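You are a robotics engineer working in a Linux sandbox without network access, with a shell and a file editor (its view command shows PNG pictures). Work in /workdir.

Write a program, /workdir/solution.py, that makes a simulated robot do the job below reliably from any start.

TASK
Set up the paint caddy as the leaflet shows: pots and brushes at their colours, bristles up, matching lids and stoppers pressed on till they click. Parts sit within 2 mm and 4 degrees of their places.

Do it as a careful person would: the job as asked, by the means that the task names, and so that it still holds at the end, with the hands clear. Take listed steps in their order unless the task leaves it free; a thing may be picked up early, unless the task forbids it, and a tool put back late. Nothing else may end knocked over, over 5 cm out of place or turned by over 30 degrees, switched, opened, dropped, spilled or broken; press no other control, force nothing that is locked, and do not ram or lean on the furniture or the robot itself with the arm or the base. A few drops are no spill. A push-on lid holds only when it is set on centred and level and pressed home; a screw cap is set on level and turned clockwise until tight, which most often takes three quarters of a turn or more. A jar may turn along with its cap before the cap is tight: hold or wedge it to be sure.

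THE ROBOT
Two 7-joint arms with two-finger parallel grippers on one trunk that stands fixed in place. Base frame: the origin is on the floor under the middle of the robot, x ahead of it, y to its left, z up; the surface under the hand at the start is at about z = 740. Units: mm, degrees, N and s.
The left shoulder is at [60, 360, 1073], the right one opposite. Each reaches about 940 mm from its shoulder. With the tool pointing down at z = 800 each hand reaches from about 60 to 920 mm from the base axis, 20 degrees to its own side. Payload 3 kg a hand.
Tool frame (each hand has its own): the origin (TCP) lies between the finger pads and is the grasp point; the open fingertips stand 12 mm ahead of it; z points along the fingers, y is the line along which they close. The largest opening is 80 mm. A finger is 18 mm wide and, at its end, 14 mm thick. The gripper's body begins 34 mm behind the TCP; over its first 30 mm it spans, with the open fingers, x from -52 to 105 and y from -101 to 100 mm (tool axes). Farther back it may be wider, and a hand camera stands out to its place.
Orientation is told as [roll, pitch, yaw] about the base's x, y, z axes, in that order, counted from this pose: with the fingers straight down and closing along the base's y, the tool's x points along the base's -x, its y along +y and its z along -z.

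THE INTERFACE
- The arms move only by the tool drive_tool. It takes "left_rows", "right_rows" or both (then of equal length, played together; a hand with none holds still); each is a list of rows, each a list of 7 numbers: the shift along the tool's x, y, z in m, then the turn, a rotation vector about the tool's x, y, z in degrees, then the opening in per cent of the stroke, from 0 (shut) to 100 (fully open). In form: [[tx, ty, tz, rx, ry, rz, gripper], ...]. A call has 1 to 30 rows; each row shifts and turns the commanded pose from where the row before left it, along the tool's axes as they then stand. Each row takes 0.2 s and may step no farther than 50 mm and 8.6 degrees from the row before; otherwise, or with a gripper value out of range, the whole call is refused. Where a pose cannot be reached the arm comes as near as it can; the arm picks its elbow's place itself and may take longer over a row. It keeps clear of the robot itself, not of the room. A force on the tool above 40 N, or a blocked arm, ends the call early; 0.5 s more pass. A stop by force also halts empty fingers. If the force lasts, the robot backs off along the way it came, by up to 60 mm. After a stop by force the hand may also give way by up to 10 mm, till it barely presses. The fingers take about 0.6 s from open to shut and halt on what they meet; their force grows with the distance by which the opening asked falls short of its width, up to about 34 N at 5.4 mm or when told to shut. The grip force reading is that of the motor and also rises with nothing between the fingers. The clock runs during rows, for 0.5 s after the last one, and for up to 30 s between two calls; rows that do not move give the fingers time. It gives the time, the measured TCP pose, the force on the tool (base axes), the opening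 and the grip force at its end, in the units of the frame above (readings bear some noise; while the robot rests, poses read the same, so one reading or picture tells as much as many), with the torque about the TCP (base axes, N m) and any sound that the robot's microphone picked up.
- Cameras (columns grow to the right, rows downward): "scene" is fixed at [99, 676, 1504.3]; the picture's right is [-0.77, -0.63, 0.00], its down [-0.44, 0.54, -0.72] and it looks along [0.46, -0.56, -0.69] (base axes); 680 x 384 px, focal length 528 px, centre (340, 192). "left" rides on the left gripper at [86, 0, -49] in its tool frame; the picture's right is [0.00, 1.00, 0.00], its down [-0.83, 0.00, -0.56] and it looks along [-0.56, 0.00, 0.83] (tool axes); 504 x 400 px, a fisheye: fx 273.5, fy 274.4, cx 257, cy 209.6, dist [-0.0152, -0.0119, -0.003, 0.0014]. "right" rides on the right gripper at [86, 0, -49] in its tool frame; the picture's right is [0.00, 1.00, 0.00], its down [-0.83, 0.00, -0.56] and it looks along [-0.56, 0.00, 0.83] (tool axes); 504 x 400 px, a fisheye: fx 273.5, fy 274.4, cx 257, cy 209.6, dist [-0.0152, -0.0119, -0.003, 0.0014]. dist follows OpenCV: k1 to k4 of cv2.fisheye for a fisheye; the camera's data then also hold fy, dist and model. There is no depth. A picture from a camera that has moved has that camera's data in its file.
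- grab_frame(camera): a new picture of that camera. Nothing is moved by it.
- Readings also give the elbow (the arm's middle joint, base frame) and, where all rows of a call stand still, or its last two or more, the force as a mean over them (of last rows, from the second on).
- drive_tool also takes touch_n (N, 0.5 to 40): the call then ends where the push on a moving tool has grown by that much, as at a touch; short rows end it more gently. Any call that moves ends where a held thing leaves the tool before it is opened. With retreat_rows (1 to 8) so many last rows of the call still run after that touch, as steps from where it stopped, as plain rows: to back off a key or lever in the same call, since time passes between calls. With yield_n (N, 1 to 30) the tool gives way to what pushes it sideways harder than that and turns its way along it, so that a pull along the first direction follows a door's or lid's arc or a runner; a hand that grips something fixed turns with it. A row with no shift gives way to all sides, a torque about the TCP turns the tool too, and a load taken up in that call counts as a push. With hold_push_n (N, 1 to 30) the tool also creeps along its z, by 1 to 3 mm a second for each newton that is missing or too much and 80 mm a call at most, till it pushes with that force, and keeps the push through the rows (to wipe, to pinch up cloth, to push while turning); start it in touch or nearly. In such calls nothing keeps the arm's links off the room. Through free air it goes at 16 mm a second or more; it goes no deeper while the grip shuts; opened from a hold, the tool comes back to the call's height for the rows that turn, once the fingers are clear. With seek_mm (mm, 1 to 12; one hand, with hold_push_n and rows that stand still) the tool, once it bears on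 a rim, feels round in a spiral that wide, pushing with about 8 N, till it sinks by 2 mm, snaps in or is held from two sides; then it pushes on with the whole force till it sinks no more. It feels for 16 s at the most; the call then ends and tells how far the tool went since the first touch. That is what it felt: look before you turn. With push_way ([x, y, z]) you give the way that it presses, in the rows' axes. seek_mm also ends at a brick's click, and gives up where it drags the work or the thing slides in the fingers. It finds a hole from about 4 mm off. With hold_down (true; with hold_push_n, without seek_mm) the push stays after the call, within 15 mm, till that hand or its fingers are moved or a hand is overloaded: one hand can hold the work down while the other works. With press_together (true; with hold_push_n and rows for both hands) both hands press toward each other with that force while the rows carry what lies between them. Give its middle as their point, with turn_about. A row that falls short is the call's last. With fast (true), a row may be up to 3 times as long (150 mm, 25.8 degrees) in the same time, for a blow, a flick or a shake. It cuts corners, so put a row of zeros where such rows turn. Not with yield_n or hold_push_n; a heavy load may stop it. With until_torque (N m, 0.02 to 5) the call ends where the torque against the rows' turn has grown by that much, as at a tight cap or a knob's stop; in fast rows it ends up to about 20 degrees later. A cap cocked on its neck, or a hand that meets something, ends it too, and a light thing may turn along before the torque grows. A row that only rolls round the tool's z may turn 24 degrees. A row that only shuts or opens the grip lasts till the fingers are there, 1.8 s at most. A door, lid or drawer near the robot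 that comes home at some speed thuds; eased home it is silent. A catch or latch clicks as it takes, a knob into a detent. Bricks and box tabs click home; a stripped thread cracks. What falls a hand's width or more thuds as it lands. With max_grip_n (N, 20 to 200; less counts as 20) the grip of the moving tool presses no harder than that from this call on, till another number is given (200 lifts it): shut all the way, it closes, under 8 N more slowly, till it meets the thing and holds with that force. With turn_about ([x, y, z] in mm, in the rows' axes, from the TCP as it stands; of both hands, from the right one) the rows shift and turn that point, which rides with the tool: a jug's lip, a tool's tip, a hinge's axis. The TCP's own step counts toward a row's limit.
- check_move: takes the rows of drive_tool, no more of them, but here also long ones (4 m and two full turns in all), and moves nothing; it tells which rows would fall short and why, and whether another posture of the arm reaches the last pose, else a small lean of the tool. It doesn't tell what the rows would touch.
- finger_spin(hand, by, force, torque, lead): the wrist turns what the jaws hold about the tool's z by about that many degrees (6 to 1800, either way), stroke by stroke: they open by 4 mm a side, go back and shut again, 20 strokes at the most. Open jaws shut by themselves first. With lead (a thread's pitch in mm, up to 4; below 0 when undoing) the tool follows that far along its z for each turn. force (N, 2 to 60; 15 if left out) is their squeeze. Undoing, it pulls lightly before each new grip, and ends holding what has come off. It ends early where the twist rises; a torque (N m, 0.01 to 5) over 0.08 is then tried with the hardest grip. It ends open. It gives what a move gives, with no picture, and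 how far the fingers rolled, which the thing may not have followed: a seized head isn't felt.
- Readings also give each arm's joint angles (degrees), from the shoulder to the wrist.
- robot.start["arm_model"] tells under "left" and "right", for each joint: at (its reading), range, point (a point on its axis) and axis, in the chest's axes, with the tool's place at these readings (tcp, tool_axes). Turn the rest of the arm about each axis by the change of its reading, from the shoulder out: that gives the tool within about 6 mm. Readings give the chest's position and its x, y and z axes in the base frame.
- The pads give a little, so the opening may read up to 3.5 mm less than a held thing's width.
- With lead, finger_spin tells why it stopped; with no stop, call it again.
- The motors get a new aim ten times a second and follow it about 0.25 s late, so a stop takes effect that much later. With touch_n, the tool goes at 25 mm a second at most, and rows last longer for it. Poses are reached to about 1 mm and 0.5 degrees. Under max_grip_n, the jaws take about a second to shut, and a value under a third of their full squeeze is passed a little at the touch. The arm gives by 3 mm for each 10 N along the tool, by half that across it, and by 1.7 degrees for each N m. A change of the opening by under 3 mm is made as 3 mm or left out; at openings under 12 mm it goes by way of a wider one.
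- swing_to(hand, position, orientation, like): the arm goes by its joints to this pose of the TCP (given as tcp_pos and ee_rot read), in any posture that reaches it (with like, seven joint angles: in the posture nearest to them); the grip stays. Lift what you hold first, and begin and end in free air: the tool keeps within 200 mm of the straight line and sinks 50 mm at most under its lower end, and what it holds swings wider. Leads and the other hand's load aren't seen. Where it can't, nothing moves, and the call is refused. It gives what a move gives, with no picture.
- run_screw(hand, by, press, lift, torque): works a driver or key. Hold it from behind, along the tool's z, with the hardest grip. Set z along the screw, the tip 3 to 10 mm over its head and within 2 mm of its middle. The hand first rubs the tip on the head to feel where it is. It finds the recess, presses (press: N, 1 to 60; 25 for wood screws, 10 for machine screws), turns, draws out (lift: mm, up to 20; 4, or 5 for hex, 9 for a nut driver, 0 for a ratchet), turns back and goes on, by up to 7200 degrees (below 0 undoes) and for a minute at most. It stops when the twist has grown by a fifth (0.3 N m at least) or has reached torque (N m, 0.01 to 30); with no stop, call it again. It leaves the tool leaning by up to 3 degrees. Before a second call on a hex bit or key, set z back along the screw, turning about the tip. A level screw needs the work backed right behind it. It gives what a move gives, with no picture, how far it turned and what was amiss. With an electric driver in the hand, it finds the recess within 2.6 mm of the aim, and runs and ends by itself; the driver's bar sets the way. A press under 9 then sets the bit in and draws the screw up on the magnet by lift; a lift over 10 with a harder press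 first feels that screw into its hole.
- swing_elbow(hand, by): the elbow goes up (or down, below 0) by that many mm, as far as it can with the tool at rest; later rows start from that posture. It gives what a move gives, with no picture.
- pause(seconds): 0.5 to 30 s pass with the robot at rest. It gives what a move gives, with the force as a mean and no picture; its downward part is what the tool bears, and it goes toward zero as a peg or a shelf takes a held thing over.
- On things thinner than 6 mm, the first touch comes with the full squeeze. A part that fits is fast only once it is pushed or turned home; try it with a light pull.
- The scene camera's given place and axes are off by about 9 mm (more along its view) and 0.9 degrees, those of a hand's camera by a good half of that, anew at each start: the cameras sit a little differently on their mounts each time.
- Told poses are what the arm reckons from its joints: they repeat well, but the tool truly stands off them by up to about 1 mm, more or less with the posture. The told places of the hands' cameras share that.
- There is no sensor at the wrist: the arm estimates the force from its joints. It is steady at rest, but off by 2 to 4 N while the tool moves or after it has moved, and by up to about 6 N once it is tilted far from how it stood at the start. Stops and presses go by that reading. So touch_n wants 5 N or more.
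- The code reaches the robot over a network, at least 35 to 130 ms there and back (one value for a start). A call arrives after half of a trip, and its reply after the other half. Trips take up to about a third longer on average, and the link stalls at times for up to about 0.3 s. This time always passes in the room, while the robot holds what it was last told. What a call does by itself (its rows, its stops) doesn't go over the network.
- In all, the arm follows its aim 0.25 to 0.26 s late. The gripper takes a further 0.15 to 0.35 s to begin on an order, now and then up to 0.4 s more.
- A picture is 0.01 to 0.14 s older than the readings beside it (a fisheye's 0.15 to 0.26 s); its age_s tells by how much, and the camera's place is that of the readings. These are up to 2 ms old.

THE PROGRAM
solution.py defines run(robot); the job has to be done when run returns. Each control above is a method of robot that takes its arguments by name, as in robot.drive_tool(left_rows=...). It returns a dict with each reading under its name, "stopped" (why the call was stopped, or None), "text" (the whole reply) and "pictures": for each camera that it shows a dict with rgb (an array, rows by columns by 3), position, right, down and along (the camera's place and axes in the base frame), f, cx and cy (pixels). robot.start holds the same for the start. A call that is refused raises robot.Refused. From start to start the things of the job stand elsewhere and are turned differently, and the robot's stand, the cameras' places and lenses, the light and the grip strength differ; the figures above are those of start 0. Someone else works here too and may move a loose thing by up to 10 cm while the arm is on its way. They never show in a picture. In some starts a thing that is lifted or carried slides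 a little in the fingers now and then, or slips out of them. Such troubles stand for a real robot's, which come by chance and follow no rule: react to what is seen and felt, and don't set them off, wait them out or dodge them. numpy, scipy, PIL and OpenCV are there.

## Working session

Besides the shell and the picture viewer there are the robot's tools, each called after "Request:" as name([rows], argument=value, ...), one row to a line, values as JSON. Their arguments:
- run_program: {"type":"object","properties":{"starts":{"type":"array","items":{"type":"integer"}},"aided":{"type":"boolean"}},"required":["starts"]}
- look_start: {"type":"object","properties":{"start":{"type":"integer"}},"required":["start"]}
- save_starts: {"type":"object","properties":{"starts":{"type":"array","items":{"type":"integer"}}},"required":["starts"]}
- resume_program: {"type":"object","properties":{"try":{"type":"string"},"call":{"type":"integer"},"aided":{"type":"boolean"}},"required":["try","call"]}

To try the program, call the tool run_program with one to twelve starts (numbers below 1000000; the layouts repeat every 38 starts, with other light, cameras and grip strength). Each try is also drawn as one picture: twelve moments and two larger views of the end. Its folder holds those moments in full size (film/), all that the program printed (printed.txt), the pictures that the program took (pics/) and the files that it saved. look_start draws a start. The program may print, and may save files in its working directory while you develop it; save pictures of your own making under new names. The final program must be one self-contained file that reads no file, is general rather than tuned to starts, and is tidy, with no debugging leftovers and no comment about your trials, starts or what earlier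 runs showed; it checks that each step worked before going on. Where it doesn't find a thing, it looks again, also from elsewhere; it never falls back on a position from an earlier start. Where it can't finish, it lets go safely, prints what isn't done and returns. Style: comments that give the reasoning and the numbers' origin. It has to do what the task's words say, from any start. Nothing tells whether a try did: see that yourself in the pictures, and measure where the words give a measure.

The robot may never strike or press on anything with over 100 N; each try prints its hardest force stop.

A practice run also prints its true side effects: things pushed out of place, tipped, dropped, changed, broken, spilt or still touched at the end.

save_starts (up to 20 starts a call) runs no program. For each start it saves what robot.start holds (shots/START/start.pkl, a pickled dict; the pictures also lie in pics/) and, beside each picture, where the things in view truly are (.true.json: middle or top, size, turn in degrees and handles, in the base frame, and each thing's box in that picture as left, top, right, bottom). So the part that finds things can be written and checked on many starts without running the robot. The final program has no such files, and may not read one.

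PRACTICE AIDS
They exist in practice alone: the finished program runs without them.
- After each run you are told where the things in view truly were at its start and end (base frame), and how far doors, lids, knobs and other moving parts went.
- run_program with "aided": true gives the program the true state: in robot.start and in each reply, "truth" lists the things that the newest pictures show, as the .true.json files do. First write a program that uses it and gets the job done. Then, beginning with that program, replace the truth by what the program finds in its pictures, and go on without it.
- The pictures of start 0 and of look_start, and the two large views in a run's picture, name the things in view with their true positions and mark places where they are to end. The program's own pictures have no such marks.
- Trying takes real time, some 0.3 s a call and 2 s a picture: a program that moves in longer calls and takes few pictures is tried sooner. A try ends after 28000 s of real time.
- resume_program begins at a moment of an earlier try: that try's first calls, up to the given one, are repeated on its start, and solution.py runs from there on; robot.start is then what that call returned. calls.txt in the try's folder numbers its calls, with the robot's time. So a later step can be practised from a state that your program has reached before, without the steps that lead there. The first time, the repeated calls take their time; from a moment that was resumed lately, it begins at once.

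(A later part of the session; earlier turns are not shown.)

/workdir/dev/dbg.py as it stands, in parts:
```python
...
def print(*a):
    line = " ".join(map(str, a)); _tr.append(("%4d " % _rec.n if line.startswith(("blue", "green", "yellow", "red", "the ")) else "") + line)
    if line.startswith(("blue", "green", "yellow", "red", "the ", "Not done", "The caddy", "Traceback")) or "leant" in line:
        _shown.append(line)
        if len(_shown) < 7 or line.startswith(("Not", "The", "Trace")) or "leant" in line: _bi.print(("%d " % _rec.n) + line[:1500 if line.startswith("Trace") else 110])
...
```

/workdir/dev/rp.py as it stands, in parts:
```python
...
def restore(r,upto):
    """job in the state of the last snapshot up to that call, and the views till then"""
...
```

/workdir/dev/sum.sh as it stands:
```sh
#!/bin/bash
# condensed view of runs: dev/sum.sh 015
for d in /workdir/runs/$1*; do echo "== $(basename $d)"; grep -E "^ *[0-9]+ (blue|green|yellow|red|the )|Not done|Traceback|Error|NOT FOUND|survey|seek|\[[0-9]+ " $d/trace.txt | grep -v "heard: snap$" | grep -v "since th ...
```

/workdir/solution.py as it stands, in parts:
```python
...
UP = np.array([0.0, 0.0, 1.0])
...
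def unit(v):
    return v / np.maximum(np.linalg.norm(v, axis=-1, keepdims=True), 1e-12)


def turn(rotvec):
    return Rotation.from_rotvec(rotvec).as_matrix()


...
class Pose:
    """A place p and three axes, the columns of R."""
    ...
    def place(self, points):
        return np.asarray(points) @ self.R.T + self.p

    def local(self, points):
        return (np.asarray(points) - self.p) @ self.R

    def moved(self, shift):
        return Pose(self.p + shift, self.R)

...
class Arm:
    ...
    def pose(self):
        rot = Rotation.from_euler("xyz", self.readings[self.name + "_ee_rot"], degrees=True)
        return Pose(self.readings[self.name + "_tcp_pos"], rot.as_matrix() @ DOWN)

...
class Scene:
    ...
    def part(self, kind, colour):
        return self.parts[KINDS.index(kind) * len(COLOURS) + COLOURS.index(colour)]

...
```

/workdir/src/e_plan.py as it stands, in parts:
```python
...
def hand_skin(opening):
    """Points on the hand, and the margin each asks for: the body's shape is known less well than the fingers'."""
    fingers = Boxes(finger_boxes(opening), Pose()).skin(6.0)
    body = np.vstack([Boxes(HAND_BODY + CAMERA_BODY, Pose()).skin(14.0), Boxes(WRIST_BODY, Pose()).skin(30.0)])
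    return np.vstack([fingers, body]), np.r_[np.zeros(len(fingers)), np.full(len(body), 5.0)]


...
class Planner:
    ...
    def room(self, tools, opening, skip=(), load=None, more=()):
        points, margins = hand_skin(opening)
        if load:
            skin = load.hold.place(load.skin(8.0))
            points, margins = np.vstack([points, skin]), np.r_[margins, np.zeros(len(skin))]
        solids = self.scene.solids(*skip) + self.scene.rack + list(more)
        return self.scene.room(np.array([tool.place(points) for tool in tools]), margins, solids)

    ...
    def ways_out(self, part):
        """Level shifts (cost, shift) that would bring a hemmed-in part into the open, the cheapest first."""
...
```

```bash
cd /workdir && cp dev/final_v1.py solution.py; W=200 N=40 dev/sum.sh 028
```

```text
== 028_start206
  57    85s survey cpu 15 caddy [468.5 154.  774.5] tilt 1.7 leaflet 832.0 rack 4
  87 the dropped yellow brush [-67.7  51.4 -24.2] err [-1.   0.5  1.8] tilt 90/90
 114 the dropped blue stopper [ -77.4 -110.6  -16.9] err [-164.1   68.4    2.9] tilt 6/0
 160 the laid red lid [-0.05, 0.03, 1.0] err [-1.5  1.5 -1.1] tilt 3/180
 202 the laid green pot [-0.01, 0.01, -1.0] err [-110.5 -476.1   -6.5] tilt 179/0
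 246 the laid blue pot [-1.0, 0.0, 0.03] err [-211.5 -404.1  -10.9] tilt 88/0
 246 the staging is over
   [257 check_move] left hand would fall short: row 18 (row 18: the arm would meet the robot's body; short by 18.0 mm and 0.0 degrees; another posture of the arm reaches the last pose)
 315 green pot: it is not where it was
 497 red lid: it is not where it was
 554 blue stopper: it is not where it was
 564 the shoves blue stopper [581.2  77.7 758.9] [ 0.8 -0.3  0.5] 20 cpu 1.2 [(np.float64(7.8), 'left', array([95. ,  1.3,  0. ]))]
 572 blue stopper: no hand has the reach and the room for it
 772 the shoves yellow brush [419.6  85.  745.4] [-1. -0.  0.] 0 cpu 1.3 []
 772 yellow brush: no hand has the reach and the room for it
 782 the shoves yellow brush [419.5  84.8 745.9] [-1. -0.  0.] 1 cpu 1.4 [(np.float64(14.1), 'right', array([55. ,  1.4,  0. ]))]
 790 yellow brush: no hand has the reach and the room for it
 806 the shoves yellow brush [435.   85.4 746.1] [-1. -0.  0.] 0 cpu 1.6 []
 806 yellow brush: no hand has the reach and the room for it
 816 the shoves yellow brush [435.5  85.3 746.1] [-1. -0.  0.] 0 cpu 1.4 []
 816 yellow brush: no hand has the reach and the room for it
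 928 the shoves yellow brush [434.8  85.5 745.9] [-1.  0.  0.] 1 cpu 1.3 [(np.float64(13.7), 'right', array([55. ,  1.3,  0. ]))]
 936 yellow brush: no hand has the reach and the room for it
 952 the shoves yellow brush [437.9  85.7 745.8] [-1.  0.  0.] 1 cpu 1.4 [(np.float64(13.8), 'right', array([55. ,  1.3,  0. ]))]
 960 yellow brush: no hand has the reach and the room for it
 976 the shoves yellow brush [436.6  82.6 745.8] [-1.   0.1  0. ] 5 cpu 1.5 [(np.float64(13.0), 'left', array([-214.9,   -5. ,    0. ]))]
 987 yellow brush: no hand has the reach and the room for it
   [999 check_move] right hand would fall short: row 9, 10, 11, 12, 13, 14, 15, 16, 17, 18, 19 (row 9: the arm would meet the robot's body; short by 26.0 mm and 1.0 degrees; another posture of the arm
   [1000 check_move] right hand would fall short: row 9, 10, 11, 12, 13, 14, 15, 16, 17 (row 9: the arm would meet the robot's body; short by 20.0 mm and 1.0 degrees; another posture of the arm reache
1006 yellow brush: there is less room round it than it seemed
Not done: [] []
== 028_start39
  55    84s survey cpu 15 caddy [580.1 104.8 776.1] tilt 0.0 leaflet 839.0 rack 4
  79 the dropped yellow brush [-67.4  50.7 -23.6] err [ 0.7  0.6 -0.5] tilt 89/90
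 104 the dropped blue stopper [-156.5 -100.1  -23.7] err [-317.5   89.8   -5.5] tilt 0/0
 146 the laid red lid [-0.07, 0.05, 1.0] err [ 0.2  0.2 -0.6] tilt 5/179
 190 the laid green pot [0.0, 0.0, -1.0] err [-119.7 -226.4   -6.5] tilt 180/0
 234 the laid blue pot [-1.0, 0.01, 0.02] err [-209.9 -365.6   -9.4] tilt 89/0
 234 the staging is over
 477 red lid: it is not where it was
 762 the shoves yellow brush [512.1 154.3 753.8] [-0. -1.  0.] 0 cpu 1.6 []
 762 yellow brush: no hand has the reach and the room for it
 772 the shoves yellow brush [512.1 154.2 753.2] [-0. -1. -0.] 0 cpu 1.7 []
 772 yellow brush: no hand has the reach and the room for it
 782 the shoves yellow brush [512.3 154.8 753.1] [-0. -1.  0.] 0 cpu 1.5 []
 782 yellow brush: no hand has the reach and the room for it
 792 the shoves yellow brush [512.1 154.1 753.4] [-0. -1.  0.] 0 cpu 1.4 []
 792 yellow brush: no hand has the reach and the room for it
 851 the shoves yellow brush [511.9 154.  753.5] [-0. -1. -0.] 0 cpu 1.3 []
 851 yellow brush: no hand has the reach and the room for it
 861 the shoves yellow brush [511.8 154.2 753.7] [-0. -1.  0.] 0 cpu 1.3 []
 861 yellow brush: no hand has the reach and the room for it
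 871 the shoves yellow brush [512.  154.1 753.8] [-0. -1.  0.] 0 cpu 1.3 []
 871 yellow brush: no hand has the reach and the room for it
 881 the shoves yellow brush [512.  154.3 753.8] [-0. -1.  0.] 0 cpu 1.4 []
 881 yellow brush: no hand has the reach and the room for it
 891 the shoves yellow brush [512.  154.4 753.4] [-0. -1. -0.] 0 cpu 1.3 []
 891 yellow brush: no hand has the reach and the room for it
 901 the shoves yellow brush [511.9 154.3 753.7] [-0. -1. -0.] 0 cpu 1.3 []
 901 yellow brush: no hand has the reach and the room for it
 911 the shoves yellow brush [511.9 154.1 754. ] [-0. -1.  0.] 0 cpu 1.3 []
 911 yellow brush: no hand has the reach and the room for it
 921 the shoves yellow brush [512.2 154.4 753.4] [-0. -1. -0.] 0 cpu 1.5 []
 921 yellow brush: no hand has the reach and the room for it
 948 the shoves yellow brush [512.4 155.  753.3] [-0. -1. -0.] 0 cpu 1.6 []
 948 yellow brush: no hand has the reach and the room for it
 958 the shoves yellow brush [512.5 155.1 753.6] [-0. -1.  0.] 0 cpu 1.5 []
 958 yellow brush: no hand has the reach and the room for it
 968 the shoves yellow brush [512.4 155.2 753.2] [-0. -1.  0.] 0 cpu 1.5 []
 968 yellow brush: no hand has the reach and the room for it
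 978 the shoves yellow brush [512.3 155.1 753.4] [-0. -1.  0.] 0 cpu 1.6 []
 978 yellow brush: no hand has the reach and the room for it
== 028_start41
  56    75s survey cpu 13 caddy [527.2  54.1 776.4] tilt 0.0 leaflet 836.7487039672661 rack 4
  80 the dropped yellow brush [-67.4  49.6 -23.3] err [-0.8 -1.2  0.1] tilt 89/90
 105 the dropped blue stopper [-75.  -99.5 -18.5] err [-195.8  -19.8   -0.2] tilt 0/0
 149 the laid red lid [-0.0, -0.0, 1.0] err [-1.5 -0.6 -0.7] tilt 0/180
 190 the laid green pot [-0.03, 0.0, -1.0] err [-0.9  0.6 -0.2] tilt 178/180
 234 the laid blue pot [1.0, -0.06, -0.04] err [  93.6 -237.1   -2.3] tilt 92/180
 234 the staging is over
 253 blue pot: it is not where it was
 496 red lid: it is not where it was
 787 the shoves yellow brush [608.7  34.1 753.1] [ 0.4 -0.9 -0. ] 0 cpu 1.5 []
 787 yellow brush: no hand has the reach and the room for it
 797 the shoves yellow brush [608.5  34.4 753. ] [ 0.4 -0.9  0. ] 0 cpu 1.5 []
 797 yellow brush: no hand has the reach and the room for it
 807 the shoves yellow brush [608.8  34.  753.2] [ 0.4 -0.9 -0. ] 0 cpu 1.4 []
 807 yellow brush: no hand has the reach and the room for it
 817 the shoves yellow brush [608.7  34.3 752.9] [ 0.4 -0.9 -0. ] 0 cpu 1.5 []
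 817 yellow brush: no hand has the reach and the room for it
 875 the shoves yellow brush [608.6  34.3 752.9] [ 0.4 -0.9 -0. ] 0 cpu 1.5 []
 875 yellow brush: no hand has the reach and the room for it
 885 the shoves yellow brush [608.7  34.3 753.2] [ 0.4 -0.9  0. ] 0 cpu 1.4 []
 885 yellow brush: no hand has the reach and the room for it
 895 the shoves yellow brush [608.9  34.4 753.2] [ 0.4 -0.9  0. ] 0 cpu 1.3 []
 895 yellow brush: no hand has the reach and the room for it
 905 the shoves yellow brush [608.7  34.4 753.4] [ 0.4 -0.9  0. ] 0 cpu 1.3 []
 905 yellow brush: no hand has the reach and the room for it
 915 the shoves yellow brush [608.7  34.2 753.2] [ 0.4 -0.9  0. ] 0 cpu 1.4 []
 915 yellow brush: no hand has the reach and the room for it
 925 the shoves yellow brush [608.5  34.5 753.1] [ 0.4 -0.9  0. ] 0 cpu 1.3 []
 925 yellow brush: no hand has the reach and the room for it
 935 the shoves yellow brush [608.9  34.3 753.3] [ 0.4 -0.9  0. ] 0 cpu 1.4 []
 935 yellow brush: no hand has the reach and the room for it
 945 the shoves yellow brush [608.6  34.2 753.1] [ 0.4 -0.9  0. ] 0 cpu 1.3 []
 945 yellow brush: no hand has the reach and the room for it
 971 the shoves yellow brush [608.9  33.1 753.7] [ 0.4 -0.9  0. ] 0 cpu 1.5 []
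 971 yellow brush: no hand has the reach and the room for it
 981 the shoves yellow brush [608.6  33.  753.4] [ 0.4 -0.9  0. ] 0 cpu 1.7 []
 981 yellow brush: no hand has the reach and the room for it
 991 the shoves yellow brush [608.7  32.7 753.4] [ 0.4 -0.9  0. ] 0 cpu 1.6 []
 991 yellow brush: no hand has the reach and the room for it
1001 the shoves yellow brush [608.7  32.8 753.1] [ 0.4 -0.9  0. ] 0 cpu 1.5 []
```

```bash
cd /workdir && md5sum solution.py dev/final_v1.py && sed -n '/def ways_out/,/def strokes/p' src/e_plan.py && cd dev && cat > t28.py <<'E'
exec(open('rp.py').read())
for r,n in (('028_start39',762),('028_start41',787),('028_start206',772)):
    job,V,log=restore(r,n); s=job.scene; pl=job.planner; p=s.part('brush','yellow')
    W=pl.ways_out(p); print(r,s.caddy.pose.local(p.middle),[(round(c,1),(w@s.caddy.pose.R).round().tolist()[:2]) for c,w in W if abs(unit(w)@p.pose.z)>0.9])
    skin,points=p.pose.place(p.skin()),hand_skin(0.0)[0]
    for c,shift in W:
        way,side=unit(shift),unit(np.cross(UP,shift))
        if abs(way@p.pose.z)<0.99: continue
        floor=max(s.floor(np.linspace(skin-40*way,skin+shift,12)).max(),skin[:,2].min()); out=[]
        for k,x in enumerate((side,-side)):
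          for lean in (0,15,-15,30,-30):
            row=[]
            for aside in (0,6,-6,9,-9):
                R=turn(np.radians(lean)*way)@np.stack([x,np.cross(-UP,x),-UP],1)
                back=np.max((p.middle-skin)@way)+30; h=max(floor+3,skin[:,2].max()-38)-(points@R[2]).min()
                tool=Pose((p.middle-back*way+aside*side)*(1,1,0)+h*UP,R)
                st=[tool.moved(q*(shift+15*way)) for q in np.linspace(0,1,6)]
                row.append((round(float(pl.room([tool],0.0)[0]),1),round(float(pl.room(st,0.0,[p]).min()),1)))
            if max(min(x) for x in row)>-2: print('   x',k,'lean',lean,row)
        break
E
python t28.py
```

```text
e86e96048005486669beb9a251db3f92  solution.py
e86e96048005486669beb9a251db3f92  dev/final_v1.py
    def ways_out(self, part):
        """Level shifts (cost, shift) that would bring a hemmed-in part into the open, the cheapest first."""
        scene, lengths, found = self.scene, np.arange(0, 220, 20.0), []
        skin = part.pose.place(part.skin()) + ROOM_CAP / 4 * UP         # raised, so that the floor does not count
        for yaw in np.radians(range(0, 360, 10)):                       # from the caddy's axes: along its sides, too
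            shifts = lengths[:, None] * unit(turn(yaw * UP) @ scene.caddy.pose.R[:, 0] * (1, 1, 0))
            room = scene.room(skin + shifts[:, None], 0.0, scene.solids(part) + scene.rack)
            cost = (ROOM_CAP - room) / 5 + lengths / 100 + np.linalg.norm(part.middle + shifts - HANDY, axis=1) / 200
            cost[(np.minimum.accumulate(room) < min(room[0], 3) - 1) | (lengths < 40)] = np.inf
            found.append((cost.min(), shifts[cost.argmin()]))
        return sorted((way for way in found if np.isfinite(way[0])), key=lambda way: way[0])

    def shoves(self, part):
        """Ways (cost, arm, tool pose, shift) to push the part out with the shut fingers, from 8 mm behind it."""
        skin, points = part.pose.place(part.skin()), hand_skin(0.0)[0]
        options = []
        for cost, shift in self.ways_out(part):
            way, side = unit(shift), unit(np.cross(UP, shift))
            floor = max(self.scene.floor(np.linspace(skin - 40 * way, skin + shift, 12)).max(), skin[:, 2].min())
            for x, lean, aside in itertools.product((side, -side), (0, 15, -15, 30, -30), (0, 6, -6)):
                R = turn(np.radians(lean) * way) @ np.stack([x, np.cross(-UP, x), -UP], 1)
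                back = np.max((part.middle - skin) @ way) + 22 + 8      # a finger's shank is 22 mm thick
                # The fingertips go 3 mm over the floor, unless the palm, 46 mm higher, has to clear the part.
                height = max(floor + 3, skin[:, 2].max() - 38) - (points @ R[2]).min()
                tool = Pose((part.middle - back * way + aside * side) * (1, 1, 0) + height * UP, R)
                if self.room([tool], 0.0)[0] > 2:
                    stroke = [tool.moved(share * (shift + 15 * way)) for share in np.linspace(0, 1, 6)]
                    options.append((cost + crowding(self.room(stroke, 0.0, [part]).min()) + abs(aside) / 4, stroke))
            if len(options) > 60:
                break
        if not options:
            return []
        found = []
        for arm in self.arms.values():
            strain = np.maximum(*(arm.strain([stroke[k] for _, stroke in options]) for k in (0, -1)))
            found += [(cost + extra, arm, stroke[0], stroke[-1].p - stroke[0].p)
                      for (cost, stroke), extra in zip(options, strain) if np.isfinite(cost + extra)]
        return found

    def strokes(self, brush, way):
028_start39 [-67.62  50.15 -24.52] [(np.float64(1.4), [-41.0, -113.0]), (np.float64(2.5), [-41.0, 113.0]), (np.float64(3.0), [-35.0, -197.0]), (np.float64(3.8), [-35.0, 197.0]), (np.float64(7.0), [0.0, 200.0]), (np.float64(8.8), [-0.0, -40.0])]
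   x 0 lean -15 [(-4.2, -4.2), (-2.7, -3.0), (-8.6, -8.6), (-0.4, -0.8), (-11.6, -11.6)]
   x 1 lean -30 [(-6.1, -6.1), (-0.1, -0.1), (-11.3, -11.3), (2.9, 2.9), (-12.1, -12.1)]
028_start41 [-66.55  49.95 -23.28] [(np.float64(2.5), [-48.0, -132.0]), (np.float64(4.3), [-35.0, -197.0]), (np.float64(4.8), [-27.0, 75.0]), (np.float64(5.7), [-24.0, 138.0]), (np.float64(6.6), [0.0, 200.0]), (np.float64(9.1), [-0.0, -40.0])]
   x 0 lean -15 [(-5.2, -5.2), (-2.6, -2.7), (-9.7, -9.7), (-1.4, -1.7), (-12.7, -12.7)]
   x 1 lean -30 [(-7.2, -7.2), (-1.2, -1.2), (-11.7, -11.7), (1.8, 1.1), (-13.1, -13.2)]
028_start206 [-67.12  51.49 -24.2 ] [(np.float64(3.4), [-34.0, 94.0]), (np.float64(4.0), [-27.0, -75.0]), (np.float64(5.0), [-24.0, -138.0]), (np.float64(5.3), [-24.0, 138.0]), (np.float64(6.4), [0.0, 200.0]), (np.float64(8.7), [-0.0, -40.0])]
   x 0 lean -15 [(-4.7, -4.7), (-1.9, -1.9), (-9.1, -10.7), (-0.4, -0.4), (-12.1, -13.2)]
   x 1 lean -30 [(-6.7, -6.7), (-0.7, -0.7), (-12.4, -12.7), (2.3, 2.3), (-12.7, -15.0)]
```

```bash
cd /workdir; md5sum solution.py dev/final_v1.py; wc -l src/*.py; ls dev | head -80
```

```text
e86e96048005486669beb9a251db3f92  solution.py
e86e96048005486669beb9a251db3f92  dev/final_v1.py
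  317 src/a_geometry.py
  306 src/b_vision.py
  167 src/c_arm.py
  267 src/d_scene.py
  298 src/e_plan.py
  500 src/f_job.py
 1855 total
base.py
cam.py
dbg.py
e1.py
e2.py
e3.py
ed.py
endcheck.py
endmont.py
ends.pk
final_v1.py
h2.py
h3.py
holds.py
look.py
m_cam_cl.pk
m_cam_cr.pk
m_tool_cl.pk
m_tool_cr.pk
mk.sh
mont.py
mounts1.pk
off.py
replay.py
rp.py
sc_flip.py
sc_hard.py
sc_resume.py
show.py
src_before_clean
stats.py
sum.sh
t1.py
t10.py
t11.py
t12.py
t13.py
t14.py
t2.py
t20.py
t21.py
t22.py
t23.py
t24.py
t25.py
t26.py
t27.py
t28.py
t3.py
t4.py
t5.py
t6.py
t7.py
t8.py
t9.py
x1.py
```

```bash
cd /workdir; grep -n "def \|^class " src/*.py | head -200
```

```text
src/a_geometry.py:50:class Trouble(Exception):
src/a_geometry.py:56:def unit(v):
src/a_geometry.py:60:def turn(rotvec):
src/a_geometry.py:64:def degrees_between(a, b):
src/a_geometry.py:68:def swing(a, b):
src/a_geometry.py:76:class Pose:
src/a_geometry.py:79:    def __init__(self, p=(0, 0, 0), R=np.eye(3)):
src/a_geometry.py:83:    def along(p, axis):
src/a_geometry.py:87:    def z(self):
src/a_geometry.py:90:    def __matmul__(self, other):
src/a_geometry.py:93:    def inverse(self):
src/a_geometry.py:96:    def place(self, points):
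src/a_geometry.py:99:    def local(self, points):
src/a_geometry.py:102:    def moved(self, shift):
src/a_geometry.py:105:    def nudged(self, shift, rotvec, pivot):
src/a_geometry.py:109:    def spun(self, angle):
src/a_geometry.py:112:    def degrees_to(self, other):
src/a_geometry.py:116:def circle(radius, spacing):
src/a_geometry.py:122:class Turned:
src/a_geometry.py:125:    def __init__(self, cones, pose, colour=None):
src/a_geometry.py:132:    def middle(self):
src/a_geometry.py:135:    def gap(self, points):
src/a_geometry.py:145:    def depth(self, eye, rays, grow=0.0, cones=None):
src/a_geometry.py:163:    def skin(self, spacing=5.0):
src/a_geometry.py:169:class Part(Turned):
src/a_geometry.py:170:    def __init__(self, kind, colour, pose=None):
src/a_geometry.py:179:    def __str__(self):
src/a_geometry.py:182:    def at(self, pose):
src/a_geometry.py:185:    def turned_over(self):
src/a_geometry.py:189:    def outline(self, eye):
src/a_geometry.py:224:class Boxes:
src/a_geometry.py:228:    def __init__(self, boxes, pose):
src/a_geometry.py:234:    def middle(self):
src/a_geometry.py:237:    def gap(self, points):
src/a_geometry.py:242:    def depth(self, eye, rays, grow=0.0):
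src/a_geometry.py:252:    def skin(self, spacing):
src/a_geometry.py:261:class Caddy(Boxes):
src/a_geometry.py:262:    def __init__(self, pose):
src/a_geometry.py:267:    def hole(colour, spec):
src/a_geometry.py:270:    def seat(self, part):
src/a_geometry.py:275:    def buries(self, points):
src/a_geometry.py:282:    def rings(self):
src/a_geometry.py:286:    def outline(self, eye):
src/a_geometry.py:313:def finger_boxes(opening):
src/b_vision.py:5:def sample(image, uv):
src/b_vision.py:14:class Camera:
src/b_vision.py:17:    def __init__(self, picture):
src/b_vision.py:32:    def bent(self, theta):
src/b_vision.py:36:    def white_balance(rgb):
src/b_vision.py:46:class View:
src/b_vision.py:49:    def __init__(self, camera, rgb, tool, robot_solids, carried=()):
src/b_vision.py:62:    def eye(self):
src/b_vision.py:65:    def unladen(self):
src/b_vision.py:71:    def pixels(self, points):
src/b_vision.py:76:    def sees(self, points, solids=()):
src/b_vision.py:91:    def patches(self, colour, known):
src/b_vision.py:101:    def edges(self, points, normals, paints, span):
src/b_vision.py:129:def fit(thing, views, others, spans, spread, frame=None, calibrate=False):
src/b_vision.py:185:def plan_grid(cell):
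src/b_vision.py:191:def search_caddy(view, top_z):
src/b_vision.py:214:def search_leaflets(views, nearest):
src/b_vision.py:232:def shadow(eye, rays):
src/b_vision.py:238:def guesses(part, view, rays, supports):
src/b_vision.py:262:def slide_along(brush, views, others):
src/b_vision.py:276:def hollowness(part, height, views, others):
src/b_vision.py:296:def bristle_contrast(brush, views, others):
src/c_arm.py:13:def unpack(marks):
src/c_arm.py:20:class Arm:
src/c_arm.py:23:    def __init__(self, robot, name, readings):
src/c_arm.py:34:    def pose(self):
src/c_arm.py:39:    def joints(self):
src/c_arm.py:43:    def width(self):
src/c_arm.py:47:    def force(self):
src/c_arm.py:50:    def solids(self, pose=None):
src/c_arm.py:55:    def forearm(self):
src/c_arm.py:59:    def mark(self, pose):
src/c_arm.py:66:    def route(self, poses, step=40.0):
src/c_arm.py:75:    def follow(self, joints, marks):
src/c_arm.py:107:    def strain(self, poses):
src/c_arm.py:114:    def rows(self, poses, step, most=None):
src/c_arm.py:124:    def still(self, count=1):
src/c_arm.py:127:    def drive(self, rows, **options):
src/c_arm.py:139:    def reaches(self, poses):
src/c_arm.py:143:    def move(self, *poses, step=40.0):
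src/c_arm.py:151:    def feel(self, shift, force=8.0, step=5.0):
src/c_arm.py:155:    def seek(self, way, force):
src/c_arm.py:159:    def grip(self, opening):
src/c_arm.py:163:    def reset_posture(self):
src/d_scene.py:12:def x_up(pose):
src/d_scene.py:17:class Scene:
src/d_scene.py:21:    def __init__(self):
src/d_scene.py:29:    def part(self, kind, colour):
src/d_scene.py:32:    def solids(self, *skip):
src/d_scene.py:37:    def map_table(self, views):
src/d_scene.py:49:    def floor(self, points):
src/d_scene.py:56:    def room(self, points, margins, solids):
src/d_scene.py:71:    def free_spot(self, part):
src/d_scene.py:82:    def set_caddy(self, pose):
src/d_scene.py:88:    def is_gone(self, thing, views):
src/d_scene.py:101:    def refit(self, part, views):
src/d_scene.py:124:    def reorient(self, part, views):
src/d_scene.py:137:    def orient_hollow(self, part, views):
src/d_scene.py:141:        def votes():
src/d_scene.py:149:    def measure(self, part, views):
src/d_scene.py:161:    def confirms(self, thing, view):
src/d_scene.py:165:    def search(self, part, views):
src/d_scene.py:195:    def orient_brush(self, brush, views):
src/d_scene.py:205:    def notice_changes(self, views, but=None):
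src/d_scene.py:211:    def confirm_hold(self, part, tool, views):
src/d_scene.py:220:    def refit_hold(self, part, tool, views):
src/d_scene.py:235:    def track_caddy(self, views):
src/d_scene.py:243:    def seen_at_seat(self, part, views):
src/d_scene.py:252:    def is_amiss(self, part, views):
src/d_scene.py:260:    def leaning(self, views):
src/e_plan.py:28:class Grip:
src/e_plan.py:31:    def __init__(self, hold, placing, cost=0.0):
src/e_plan.py:35:def grips(kind, anyhow=False):
src/e_plan.py:36:    def hold(height, degrees, depth):
src/e_plan.py:52:def crowding(room):
src/e_plan.py:58:def hand_skin(opening):
src/e_plan.py:65:def aligned(tool, hold, goal):
src/e_plan.py:71:def way_up(part):
src/e_plan.py:76:def centred(hold):
src/e_plan.py:81:class Planner:
src/e_plan.py:84:    def __init__(self, scene, arms):
src/e_plan.py:87:    def other(self, arm):
src/e_plan.py:90:    def room(self, tools, opening, skip=(), load=None, more=()):
src/e_plan.py:98:    def stances(self, arm, part, pose, options, beneath=()):
src/e_plan.py:120:    def seatings(self, arm, part, options):
src/e_plan.py:126:    def takeovers(self, part, hold, onward):
src/e_plan.py:144:    def meeting(self, giver, part, takeovers):
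src/e_plan.py:168:    def set_downs(self, arm, part, options):
src/e_plan.py:183:    def pick(self, part, may_relay, anyhow=False):
src/e_plan.py:208:    def ways_out(self, part):
src/e_plan.py:220:    def shoves(self, part):
src/e_plan.py:247:    def strokes(self, brush, way):
src/e_plan.py:256:    def viewpoints(self, arm, point, distance, unlike=(), variety=35.0, pitches=(-15, 5, 25)):
src/e_plan.py:275:    def path(self, arm, goal):
src/e_plan.py:283:        def roomy(tools):
src/e_plan.py:286:        def raised(pose):
src/f_job.py:12:class Job:
src/f_job.py:13:    def __init__(self, robot):
src/f_job.py:23:    def try_travel(self, arm, goal):
src/f_job.py:36:    def travel(self, arm, goal):
src/f_job.py:40:    def park(self, arm):
src/f_job.py:49:    def view(self, arm, picture):
src/f_job.py:53:    def look(self, arm):
src/f_job.py:56:    def look_at(self, point, distance, arm=None, **wishes):
src/f_job.py:65:    def look_around(self, point, distance, count=2, **wishes):
src/f_job.py:71:    def sweep(self, around):
src/f_job.py:80:    def find_caddy(self, views, around):
src/f_job.py:88:    def measure_caddy(self):
src/f_job.py:106:    def calibrate(self, views):
src/f_job.py:125:    def survey(self):
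src/f_job.py:147:    def find(self, part):
src/f_job.py:157:    def close_on(self, arm, part):
src/f_job.py:169:    def approach(self, arm, tool, way):
src/f_job.py:183:    def shove(self, part):
src/f_job.py:195:    def take_up(self, part, may_relay):
src/f_job.py:236:    def let_go(self, arm, way):
src/f_job.py:246:    def measure_hold(self, arm, views, with_care=False):
src/f_job.py:260:    def hand_over(self, giver, onward):
src/f_job.py:281:    def set_down(self, arm):
src/f_job.py:294:    def abandon(self, arm):
src/f_job.py:306:    def hover(self, arm, with_care):
src/f_job.py:323:    def insert(self, arm, with_care):
src/f_job.py:330:        def short():
src/f_job.py:360:    def check(self, parts, views):
src/f_job.py:375:    def straighten(self, brush, lean):
src/f_job.py:399:    def reported(self, subject):
src/f_job.py:406:    def holder(self):
src/f_job.py:417:    def finish(self, part):
src/f_job.py:446:    def due(self, kind):
src/f_job.py:457:    def last_look(self):
src/f_job.py:479:    def work(self):
src/f_job.py:491:def run(robot):
```

```bash
cd /workdir; cat src/e_plan.py
```

```text
# ---------------------------------------------------------------------------------------------- planning

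# Opening of the jaws round each part: 7 to 9 mm to spare on each side.
OPENING = {"pot": 68.0, "lid": 74.0, "stopper": 32.0, "brush": 27.0}
# Heights on the part that the fingertips may reach down to when it is to be put in: a pot by its top, a lid
# by its skirt, a stopper by the knob just over its flange, a brush by its ferrule.
FINGERTIP_AT = {"pot": (37,), "lid": (3, 8), "stopper": (13,), "brush": (103,)}
# Heights at which a part may be taken when it has to change hands, which leave the above places free.
HANDLE_AT = {"pot": (14,), "lid": (7.5,), "stopper": (1,), "brush": (58, 49, 12)}
# Heights at which a part that lies awkwardly may be taken just to move it to a better spot.
ANYHOW_AT = {"pot": (29, 46), "lid": (7.5,), "stopper": (4, 9, 17), "brush": (30, 75, 90)}
# How far a part goes in from its first touch, and the gap above that from which the camera sees past it.
ENTRY = {"pot": 22.0, "lid": 12.0, "stopper": 10.0, "brush": 26.5}
HOVER = {"pot": 70.0, "lid": 55.0, "stopper": 45.0, "brush": 45.0}
# The tilts at which a part may be put aside, and their costs: any but upright means more handling, or rolling.
SET_DOWN = {"pot": {0: 0, 180: 2, 88: 6}, "lid": {0: 0, 180: 2}, "stopper": {0: 0, 66: 2, 114: 3, 180: 3},
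            "brush": {90: 0}}
# The TCP's height on a brush for stroking it upright, at which the hand clears the other brushes' tips, and
# how far aside the stroke begins: a leaning brush stands out by 6 mm there.
STROKE_AT, STROKE = 123.0, 13.0
STAND_OFF = 75.0            # from here the hand's camera looks straight at what it is about to grip
HEIGHTS = np.array([825, 860, 915, 970, 1040])      # to travel at; the first clears a pot that has not been seen
PASS_COST, RELAY_COST, AWKWARD = 2.0, 3.5, 10.0


class Grip:
    """A way to hold a part: its pose in the tool frame, and whether it can be put in from there."""

    def __init__(self, hold, placing, cost=0.0):
        self.hold, self.placing, self.cost = hold, placing, cost


def grips(kind, anyhow=False):
    def hold(height, degrees, depth):
        R = turn([0, np.pi - np.radians(degrees), 0])           # at 0 degrees the part's top faces the palm
        return Pose(depth * UP - R[:, 2] * height, R)

    found = []
    for (rank, tip), degrees in itertools.product(enumerate(FINGERTIP_AT[kind]), (0, 15, -15, 30, -30)):
        corner = 9 * (np.cos(np.radians(degrees)) + abs(np.sin(np.radians(degrees))))       # of the 18 mm pad
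        found.append(Grip(hold(tip + corner, degrees, PAD_MIDDLE), True, rank + abs(degrees) / 30))
    for (rank, height), depth, degrees in itertools.product(
            enumerate(HANDLE_AT[kind]), (PAD_MIDDLE, 7.5), (*range(-165, -59, 15), *range(60, 181, 15))):
        found.append(Grip(hold(height, degrees, depth), False, 0.4 * rank ** 2 + 0.1 * (depth - PAD_MIDDLE)))
    for height, depth, degrees in itertools.product(ANYHOW_AT[kind] * anyhow, (5, 9.5), range(-170, 181, 10)):
        found.append(Grip(hold(height, degrees, depth), False, 0.2 * depth))
    return found


def crowding(room):
    """The cost of having so little room: nothing from 14 mm on, impossible under 2 mm."""
    return np.where(room < 2, np.inf, ((14 - room).clip(0) / 6) ** 2)


@functools.lru_cache
def hand_skin(opening):
    """Points on the hand, and the margin each asks for: the body's shape is known less well than the fingers'."""
    fingers = Boxes(finger_boxes(opening), Pose()).skin(6.0)
    body = np.vstack([Boxes(HAND_BODY + CAMERA_BODY, Pose()).skin(14.0), Boxes(WRIST_BODY, Pose()).skin(30.0)])
    return np.vstack([fingers, body]), np.r_[np.zeros(len(fingers)), np.full(len(body), 5.0)]


def aligned(tool, hold, goal):
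    """The tool pose nearest to `tool` that has the held part at `goal`, whatever its roll."""
    held = tool @ hold
    return tool.nudged(goal.p - held.p, swing(held.z, goal.z), held.p)


def way_up(part):
    """The way along which a resting part is approached and lifted."""
    return part.pose.z if part.pose.z[2] > 0.9 else UP


def centred(hold):
    """Shutting jaws bring a round part into the plane between them."""
    return Pose(hold.p * (1, 0, 1), turn([0, np.arctan2(hold.z[0], hold.z[2]), 0]))


class Planner:
    """Chooses poses by their cost: strain of the arm, lack of room, lean of the tool."""

    def __init__(self, scene, arms):
        self.scene, self.arms = scene, arms

    def other(self, arm):
        return self.arms[OTHER[arm.name]]

    def room(self, tools, opening, skip=(), load=None, more=()):
        points, margins = hand_skin(opening)
        if load:
            skin = load.hold.place(load.skin(8.0))
            points, margins = np.vstack([points, skin]), np.r_[margins, np.zeros(len(skin))]
        solids = self.scene.solids(*skip) + self.scene.rack + list(more)
        return self.scene.room(np.array([tool.place(points) for tool in tools]), margins, solids)

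    def stances(self, arm, part, pose, options, beneath=()):
        """For each grip the best (cost, tool pose) with the part at `pose`."""
        upright = x_up(pose)
        tools = [(grip, upright.spun(roll) @ grip.hold.inverse())
                 for grip in options for roll in np.radians(range(0, 360, 15))]
        tools = [(grip, tool) for grip, tool in tools if tool.z[2] < -0.64]         # leaning 50 degrees at most
        best = dict.fromkeys(options, (np.inf, None))
        if not tools:
            return best
        cost = np.maximum(arm.strain([tool for _, tool in tools]),
                          arm.strain([tool.moved(90 * UP) for _, tool in tools]))
        # Jaws that close level centre the part; others push it along the table.
        cost += [(degrees_between(t.z, -UP) / 35) ** 2 + (t.R[2, 1] / 0.25) ** 2 for _, t in tools]
        able = np.flatnonzero(np.isfinite(cost))
        if len(able):
            cost[able] += crowding(self.room([tools[i][1] for i in able], OPENING[part.kind], [part, *beneath]))
        for i in able:
            grip, tool = tools[i]
            if cost[i] < best[grip][0]:
                best[grip] = (cost[i], tool)
        return best

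    def seatings(self, arm, part, options):
        placing = [grip for grip in options if grip.placing]
        # A stopper's flange keeps the fingertips off its own lid.
        beneath = [self.scene.part("lid", part.colour)] * (part.kind == "stopper")
        return self.stances(arm, part, self.scene.caddy.seat(part), placing, beneath)

    def takeovers(self, part, hold, onward):
        """Ways for the other hand to take a part held so: (cost, its grip, its tool in the giver's frame).

        onward: for each grip, the (cost, tool pose) of what that hand is then to do with the part.
        """
        points, margins = hand_skin(OPENING[part.kind])
        giver = Boxes(finger_boxes(OPENING[part.kind]) + finger_boxes(2 * part.radius - 6)
                      + HAND_BODY + CAMERA_BODY + WRIST_BODY, Pose())
        found = []
        for grip, (cost, _) in onward.items():
            for quarter in range(4 if np.isfinite(cost) else 0):
                tool = hold.spun(quarter * np.pi / 2) @ grip.hold.inverse()
                if tool.z[2] < 0.3:                     # the wrists need 75 degrees between them
                    room = np.min(giver.gap(tool.place(points)) - margins)
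                    # Crossed jaws are better: each pair then centres the part along the other's pads.
                    found.append((cost + grip.cost + crowding(room) + 0.5 * (quarter % 2 == 0), grip, tool))
        return sorted((f for f in found if np.isfinite(f[0])), key=lambda f: f[0])

    def meeting(self, giver, part, takeovers):
        """Where the two hands meet, as low as there is room: (cost, grip, giver's tool, taker's tool)."""
        taker, options = self.other(giver), []
        across = np.array([0.0, -SIDE[giver.name], 0.0])
        for cost, grip, relative in takeovers[:4]:
            for degrees in range(0, 360, 20):
                R = turn(np.radians(degrees) * across) @ turn(swing(unit(UP - relative.z), across))
                for x, z in itertools.product((440, 540), (880, 940, 1000)):
                    give = Pose((x, 0, z) - R @ relative.p / 2, R)
                    take = give @ relative
                    if max(give.z[2], take.z[2]) < 0.1:
                        options.append((cost + (z - 880) / 120 + 2 + give.z[2] + take.z[2], grip, give, take))
        if not options:
            return np.inf, None, None, None
        cost = np.array([option[0] for option in options])
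        for arm, k in ((giver, 2), (taker, 3)):
            for back in (0, STAND_OFF):
                able = np.flatnonzero(np.isfinite(cost))
                if len(able):
                    tools = [options[i][k].moved(-back * options[i][k].z) for i in able]
                    cost[able] += arm.strain(tools) / 2
                    cost[able] += crowding(self.room(tools, OPENING[part.kind], [part]) - 20)
        return (cost.min(),) + options[cost.argmin()][1:]

    def set_downs(self, arm, part, options):
        """For each grip the best (cost, tool pose) to leave the part on a free spot, upright if it can stand."""
        best = dict.fromkeys(options, (np.inf, None))
        spot = self.scene.free_spot(part)
        if spot is None:
            return best
        for tilt, extra in SET_DOWN[part.kind].items():
            for yaw in np.radians(range(0, 360, 45)) if tilt % 180 else [0]:
                pose = Pose(spot, turn(yaw * UP) @ turn([0, np.radians(tilt), 0]))
                middle, lowest = part.at(pose).middle, pose.place(part.skin())[:, 2].min()
                pose = pose.moved((spot - middle) * (1, 1, 0) + (TABLE_Z - lowest) * UP)
                for grip, (cost, tool) in self.stances(arm, part, pose, options).items():
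                    best[grip] = min(best[grip], (cost + extra, tool), key=lambda stance: stance[0])
        return best

    def pick(self, part, may_relay, anyhow=False):
        """The cheapest way to take up a part, counting what has to follow: (arm, grip, tool, next step), or ()."""
        options = grips(part.kind, anyhow)
        seatings = {arm: self.seatings(arm, part, options) for arm in self.arms.values()}
        least = min(cost for found in seatings.values() for cost, _ in found.values())
        plans = [(np.inf,)]
        for arm in self.arms.values():
            takes = [(cost + grip.cost, grip, tool)
                     for grip, (cost, tool) in self.stances(arm, part, part.pose, options).items() if tool]
            takes.sort(key=lambda take: take[0])
            plans += [(cost + seatings[arm][grip][0], arm, grip, tool, "insert")
                      for cost, grip, tool in takes if grip.placing]
            for cost, grip, tool in takes[:12]:
                if not grip.placing and cost + least + PASS_COST < min(plan[0] for plan in plans):
                    plans += [(cost + PASS_COST + takeover[0], arm, grip, tool, "pass")
                              for takeover in self.takeovers(part, grip.hold, seatings[self.other(arm)])[:1]]
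            extra = RELAY_COST + least + PASS_COST * (part.kind == "brush")
            if may_relay and takes and takes[0][0] + extra < min(plan[0] for plan in plans):
                downs = self.set_downs(arm, part, [grip for _, grip, _ in takes[:8]])
                plans += [(cost + extra + downs[grip][0], arm, grip, tool, "relay") for cost, grip, tool in takes[:8]]
        best = min(plans, key=lambda plan: plan[0])
        if best[0] > AWKWARD and not anyhow:
            return self.pick(part, may_relay, anyhow=True)
        return best[1:]

    def ways_out(self, part):
        """Level shifts (cost, shift) that would bring a hemmed-in part into the open, the cheapest first."""
        scene, lengths, found = self.scene, np.arange(0, 220, 20.0), []
        skin = part.pose.place(part.skin()) + ROOM_CAP / 4 * UP         # raised, so that the floor does not count
        for yaw in np.radians(range(0, 360, 10)):                       # from the caddy's axes: along its sides, too
            shifts = lengths[:, None] * unit(turn(yaw * UP) @ scene.caddy.pose.R[:, 0] * (1, 1, 0))
            room = scene.room(skin + shifts[:, None], 0.0, scene.solids(part) + scene.rack)
            cost = (ROOM_CAP - room) / 5 + lengths / 100 + np.linalg.norm(part.middle + shifts - HANDY, axis=1) / 200
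            cost[(np.minimum.accumulate(room) < min(room[0], 3) - 1) | (lengths < 40)] = np.inf
            found.append((cost.min(), shifts[cost.argmin()]))
        return sorted((way for way in found if np.isfinite(way[0])), key=lambda way: way[0])

    def shoves(self, part):
        """Ways (cost, arm, tool pose, shift) to push the part out with the shut fingers, from 8 mm behind it."""
        skin, points = part.pose.place(part.skin()), hand_skin(0.0)[0]
        options = []
        for cost, shift in self.ways_out(part):
            way, side = unit(shift), unit(np.cross(UP, shift))
            floor = max(self.scene.floor(np.linspace(skin - 40 * way, skin + shift, 12)).max(), skin[:, 2].min())
            for x, lean, aside in itertools.product((side, -side), (0, 15, -15, 30, -30), (0, 6, -6)):
                R = turn(np.radians(lean) * way) @ np.stack([x, np.cross(-UP, x), -UP], 1)
                back = np.max((part.middle - skin) @ way) + 22 + 8      # a finger's shank is 22 mm thick
                # The fingertips go 3 mm over the floor, unless the palm, 46 mm higher, has to clear the part.
                height = max(floor + 3, skin[:, 2].max() - 38) - (points @ R[2]).min()
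                tool = Pose((part.middle - back * way + aside * side) * (1, 1, 0) + height * UP, R)
                if self.room([tool], 0.0)[0] > 2:
                    stroke = [tool.moved(share * (shift + 15 * way)) for share in np.linspace(0, 1, 6)]
                    options.append((cost + crowding(self.room(stroke, 0.0, [part]).min()) + abs(aside) / 4, stroke))
            if len(options) > 60:
                break
        if not options:
            return []
        found = []
        for arm in self.arms.values():
            strain = np.maximum(*(arm.strain([stroke[k] for _, stroke in options]) for k in (0, -1)))
            found += [(cost + extra, arm, stroke[0], stroke[-1].p - stroke[0].p)
                      for (cost, stroke), extra in zip(options, strain) if np.isfinite(cost + extra)]
        return found

    def strokes(self, brush, way):
        """Ways (cost, arm, tool pose) to lay the side of the shut fingers against a seated brush, from `way`."""
        down = -brush.pose.z
        at = brush.pose.place(STROKE_AT * UP) + (5.6 + 9) * way                 # ferrule, and half a finger
        tools = [Pose(at, np.stack([x, np.cross(down, x), down], 1)) for x in (way, -way)]
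        cost = crowding(self.room([tool.moved(STROKE * way) for tool in tools], 0.0, [brush]))
        return [(c, arm, tool) for arm in self.arms.values()
                for c, tool in zip(cost + arm.strain(tools), tools) if np.isfinite(c)]

    def viewpoints(self, arm, point, distance, unlike=(), variety=35.0, pitches=(-15, 5, 25)):
        """Ways (cost, arm, tool pose) to look at a point; the camera should be turned well away from `unlike`."""
        tools = []
        for yaw, pitch in itertools.product(np.radians(range(0, 360, 30)), np.radians(pitches)):
            R = turn(yaw * UP) @ turn([0, pitch, 0]) @ DOWN
            tools.append(Pose(point - R @ (CAMERA_MOUNT.z * distance + CAMERA_MOUNT.p), R))
        other = self.other(arm)
        staying = other.solids() + [other.forearm(), other.load] if other.load else other.solids(other.park)
        cost = arm.strain(tools) + crowding(self.room(tools, arm.opening, load=arm.load, more=staying) - 15)
        for i, tool in enumerate(tools):
            eye, mark = tool @ CAMERA_MOUNT, arm.mark(tool) - arm.mark(arm.pose)
            cost[i] += np.linalg.norm(mark[:3]) / 600 + np.linalg.norm(mark[3:]) / 4
            cost[i] += sum((max(variety - degrees_between(eye.z, way), 0) / 12) ** 2 for way in unlike)
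            if other.load:                          # the forearms must not cross
                apart = (tool.place(-WRIST_BACK * UP) - other.pose.place(-WRIST_BACK * UP))[1] * SIDE[arm.name]
                cost[i] += (max(240 - apart, 0) / 40) ** 2 if apart > 160 else np.inf
            cost[i] += 3 * any(s.depth(eye.p, eye.z) < distance - 45 for s in self.scene.solids() + staying)
        return [(c, arm, tool) for c, tool in zip(cost, tools) if np.isfinite(c)]

    def path(self, arm, goal):
        """Up, across and down by the shortest way that leaves 20 mm of room; None if there is no such way."""
        points = hand_skin(arm.opening)[0]
        if arm.load:
            points = np.vstack([points, arm.load.hold.place(arm.load.skin())])
        other = self.other(arm)
        in_the_way = other.solids() + [other.forearm()] + [other.load] * bool(other.load)

        def roomy(tools):
            return self.room(tools, arm.opening, load=arm.load, more=in_the_way).min() > 20

        def raised(pose):
            lowest = pose.place(points)[:, 2].min()
            return [pose.moved(lift * UP) for lift in np.unique((HEIGHTS - lowest).clip(0))
                    if roomy([pose.moved(lift * UP)])]

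        ways = []
        for start, end in itertools.product(raised(arm.pose), raised(goal)):
            middle = Pose(*unpack((arm.mark(start) + arm.mark(end)) / 2))
            aside = 130 * unit(np.cross(UP, end.p - start.p))
            ways += [[start, *via, end, goal] for via in ([], [middle.moved(aside)], [middle.moved(-aside)])]
        ways.sort(key=lambda way: np.linalg.norm(np.diff([pose.p for pose in [arm.pose] + way], axis=0), axis=1).sum())
        clear = (way for way in ways if roomy([Pose(p, R) for p, R in zip(*unpack(arm.route(way[:-1], 25.0)))]))
        return next((way for way in itertools.islice(clear, 6) if arm.reaches(way)), None)
```

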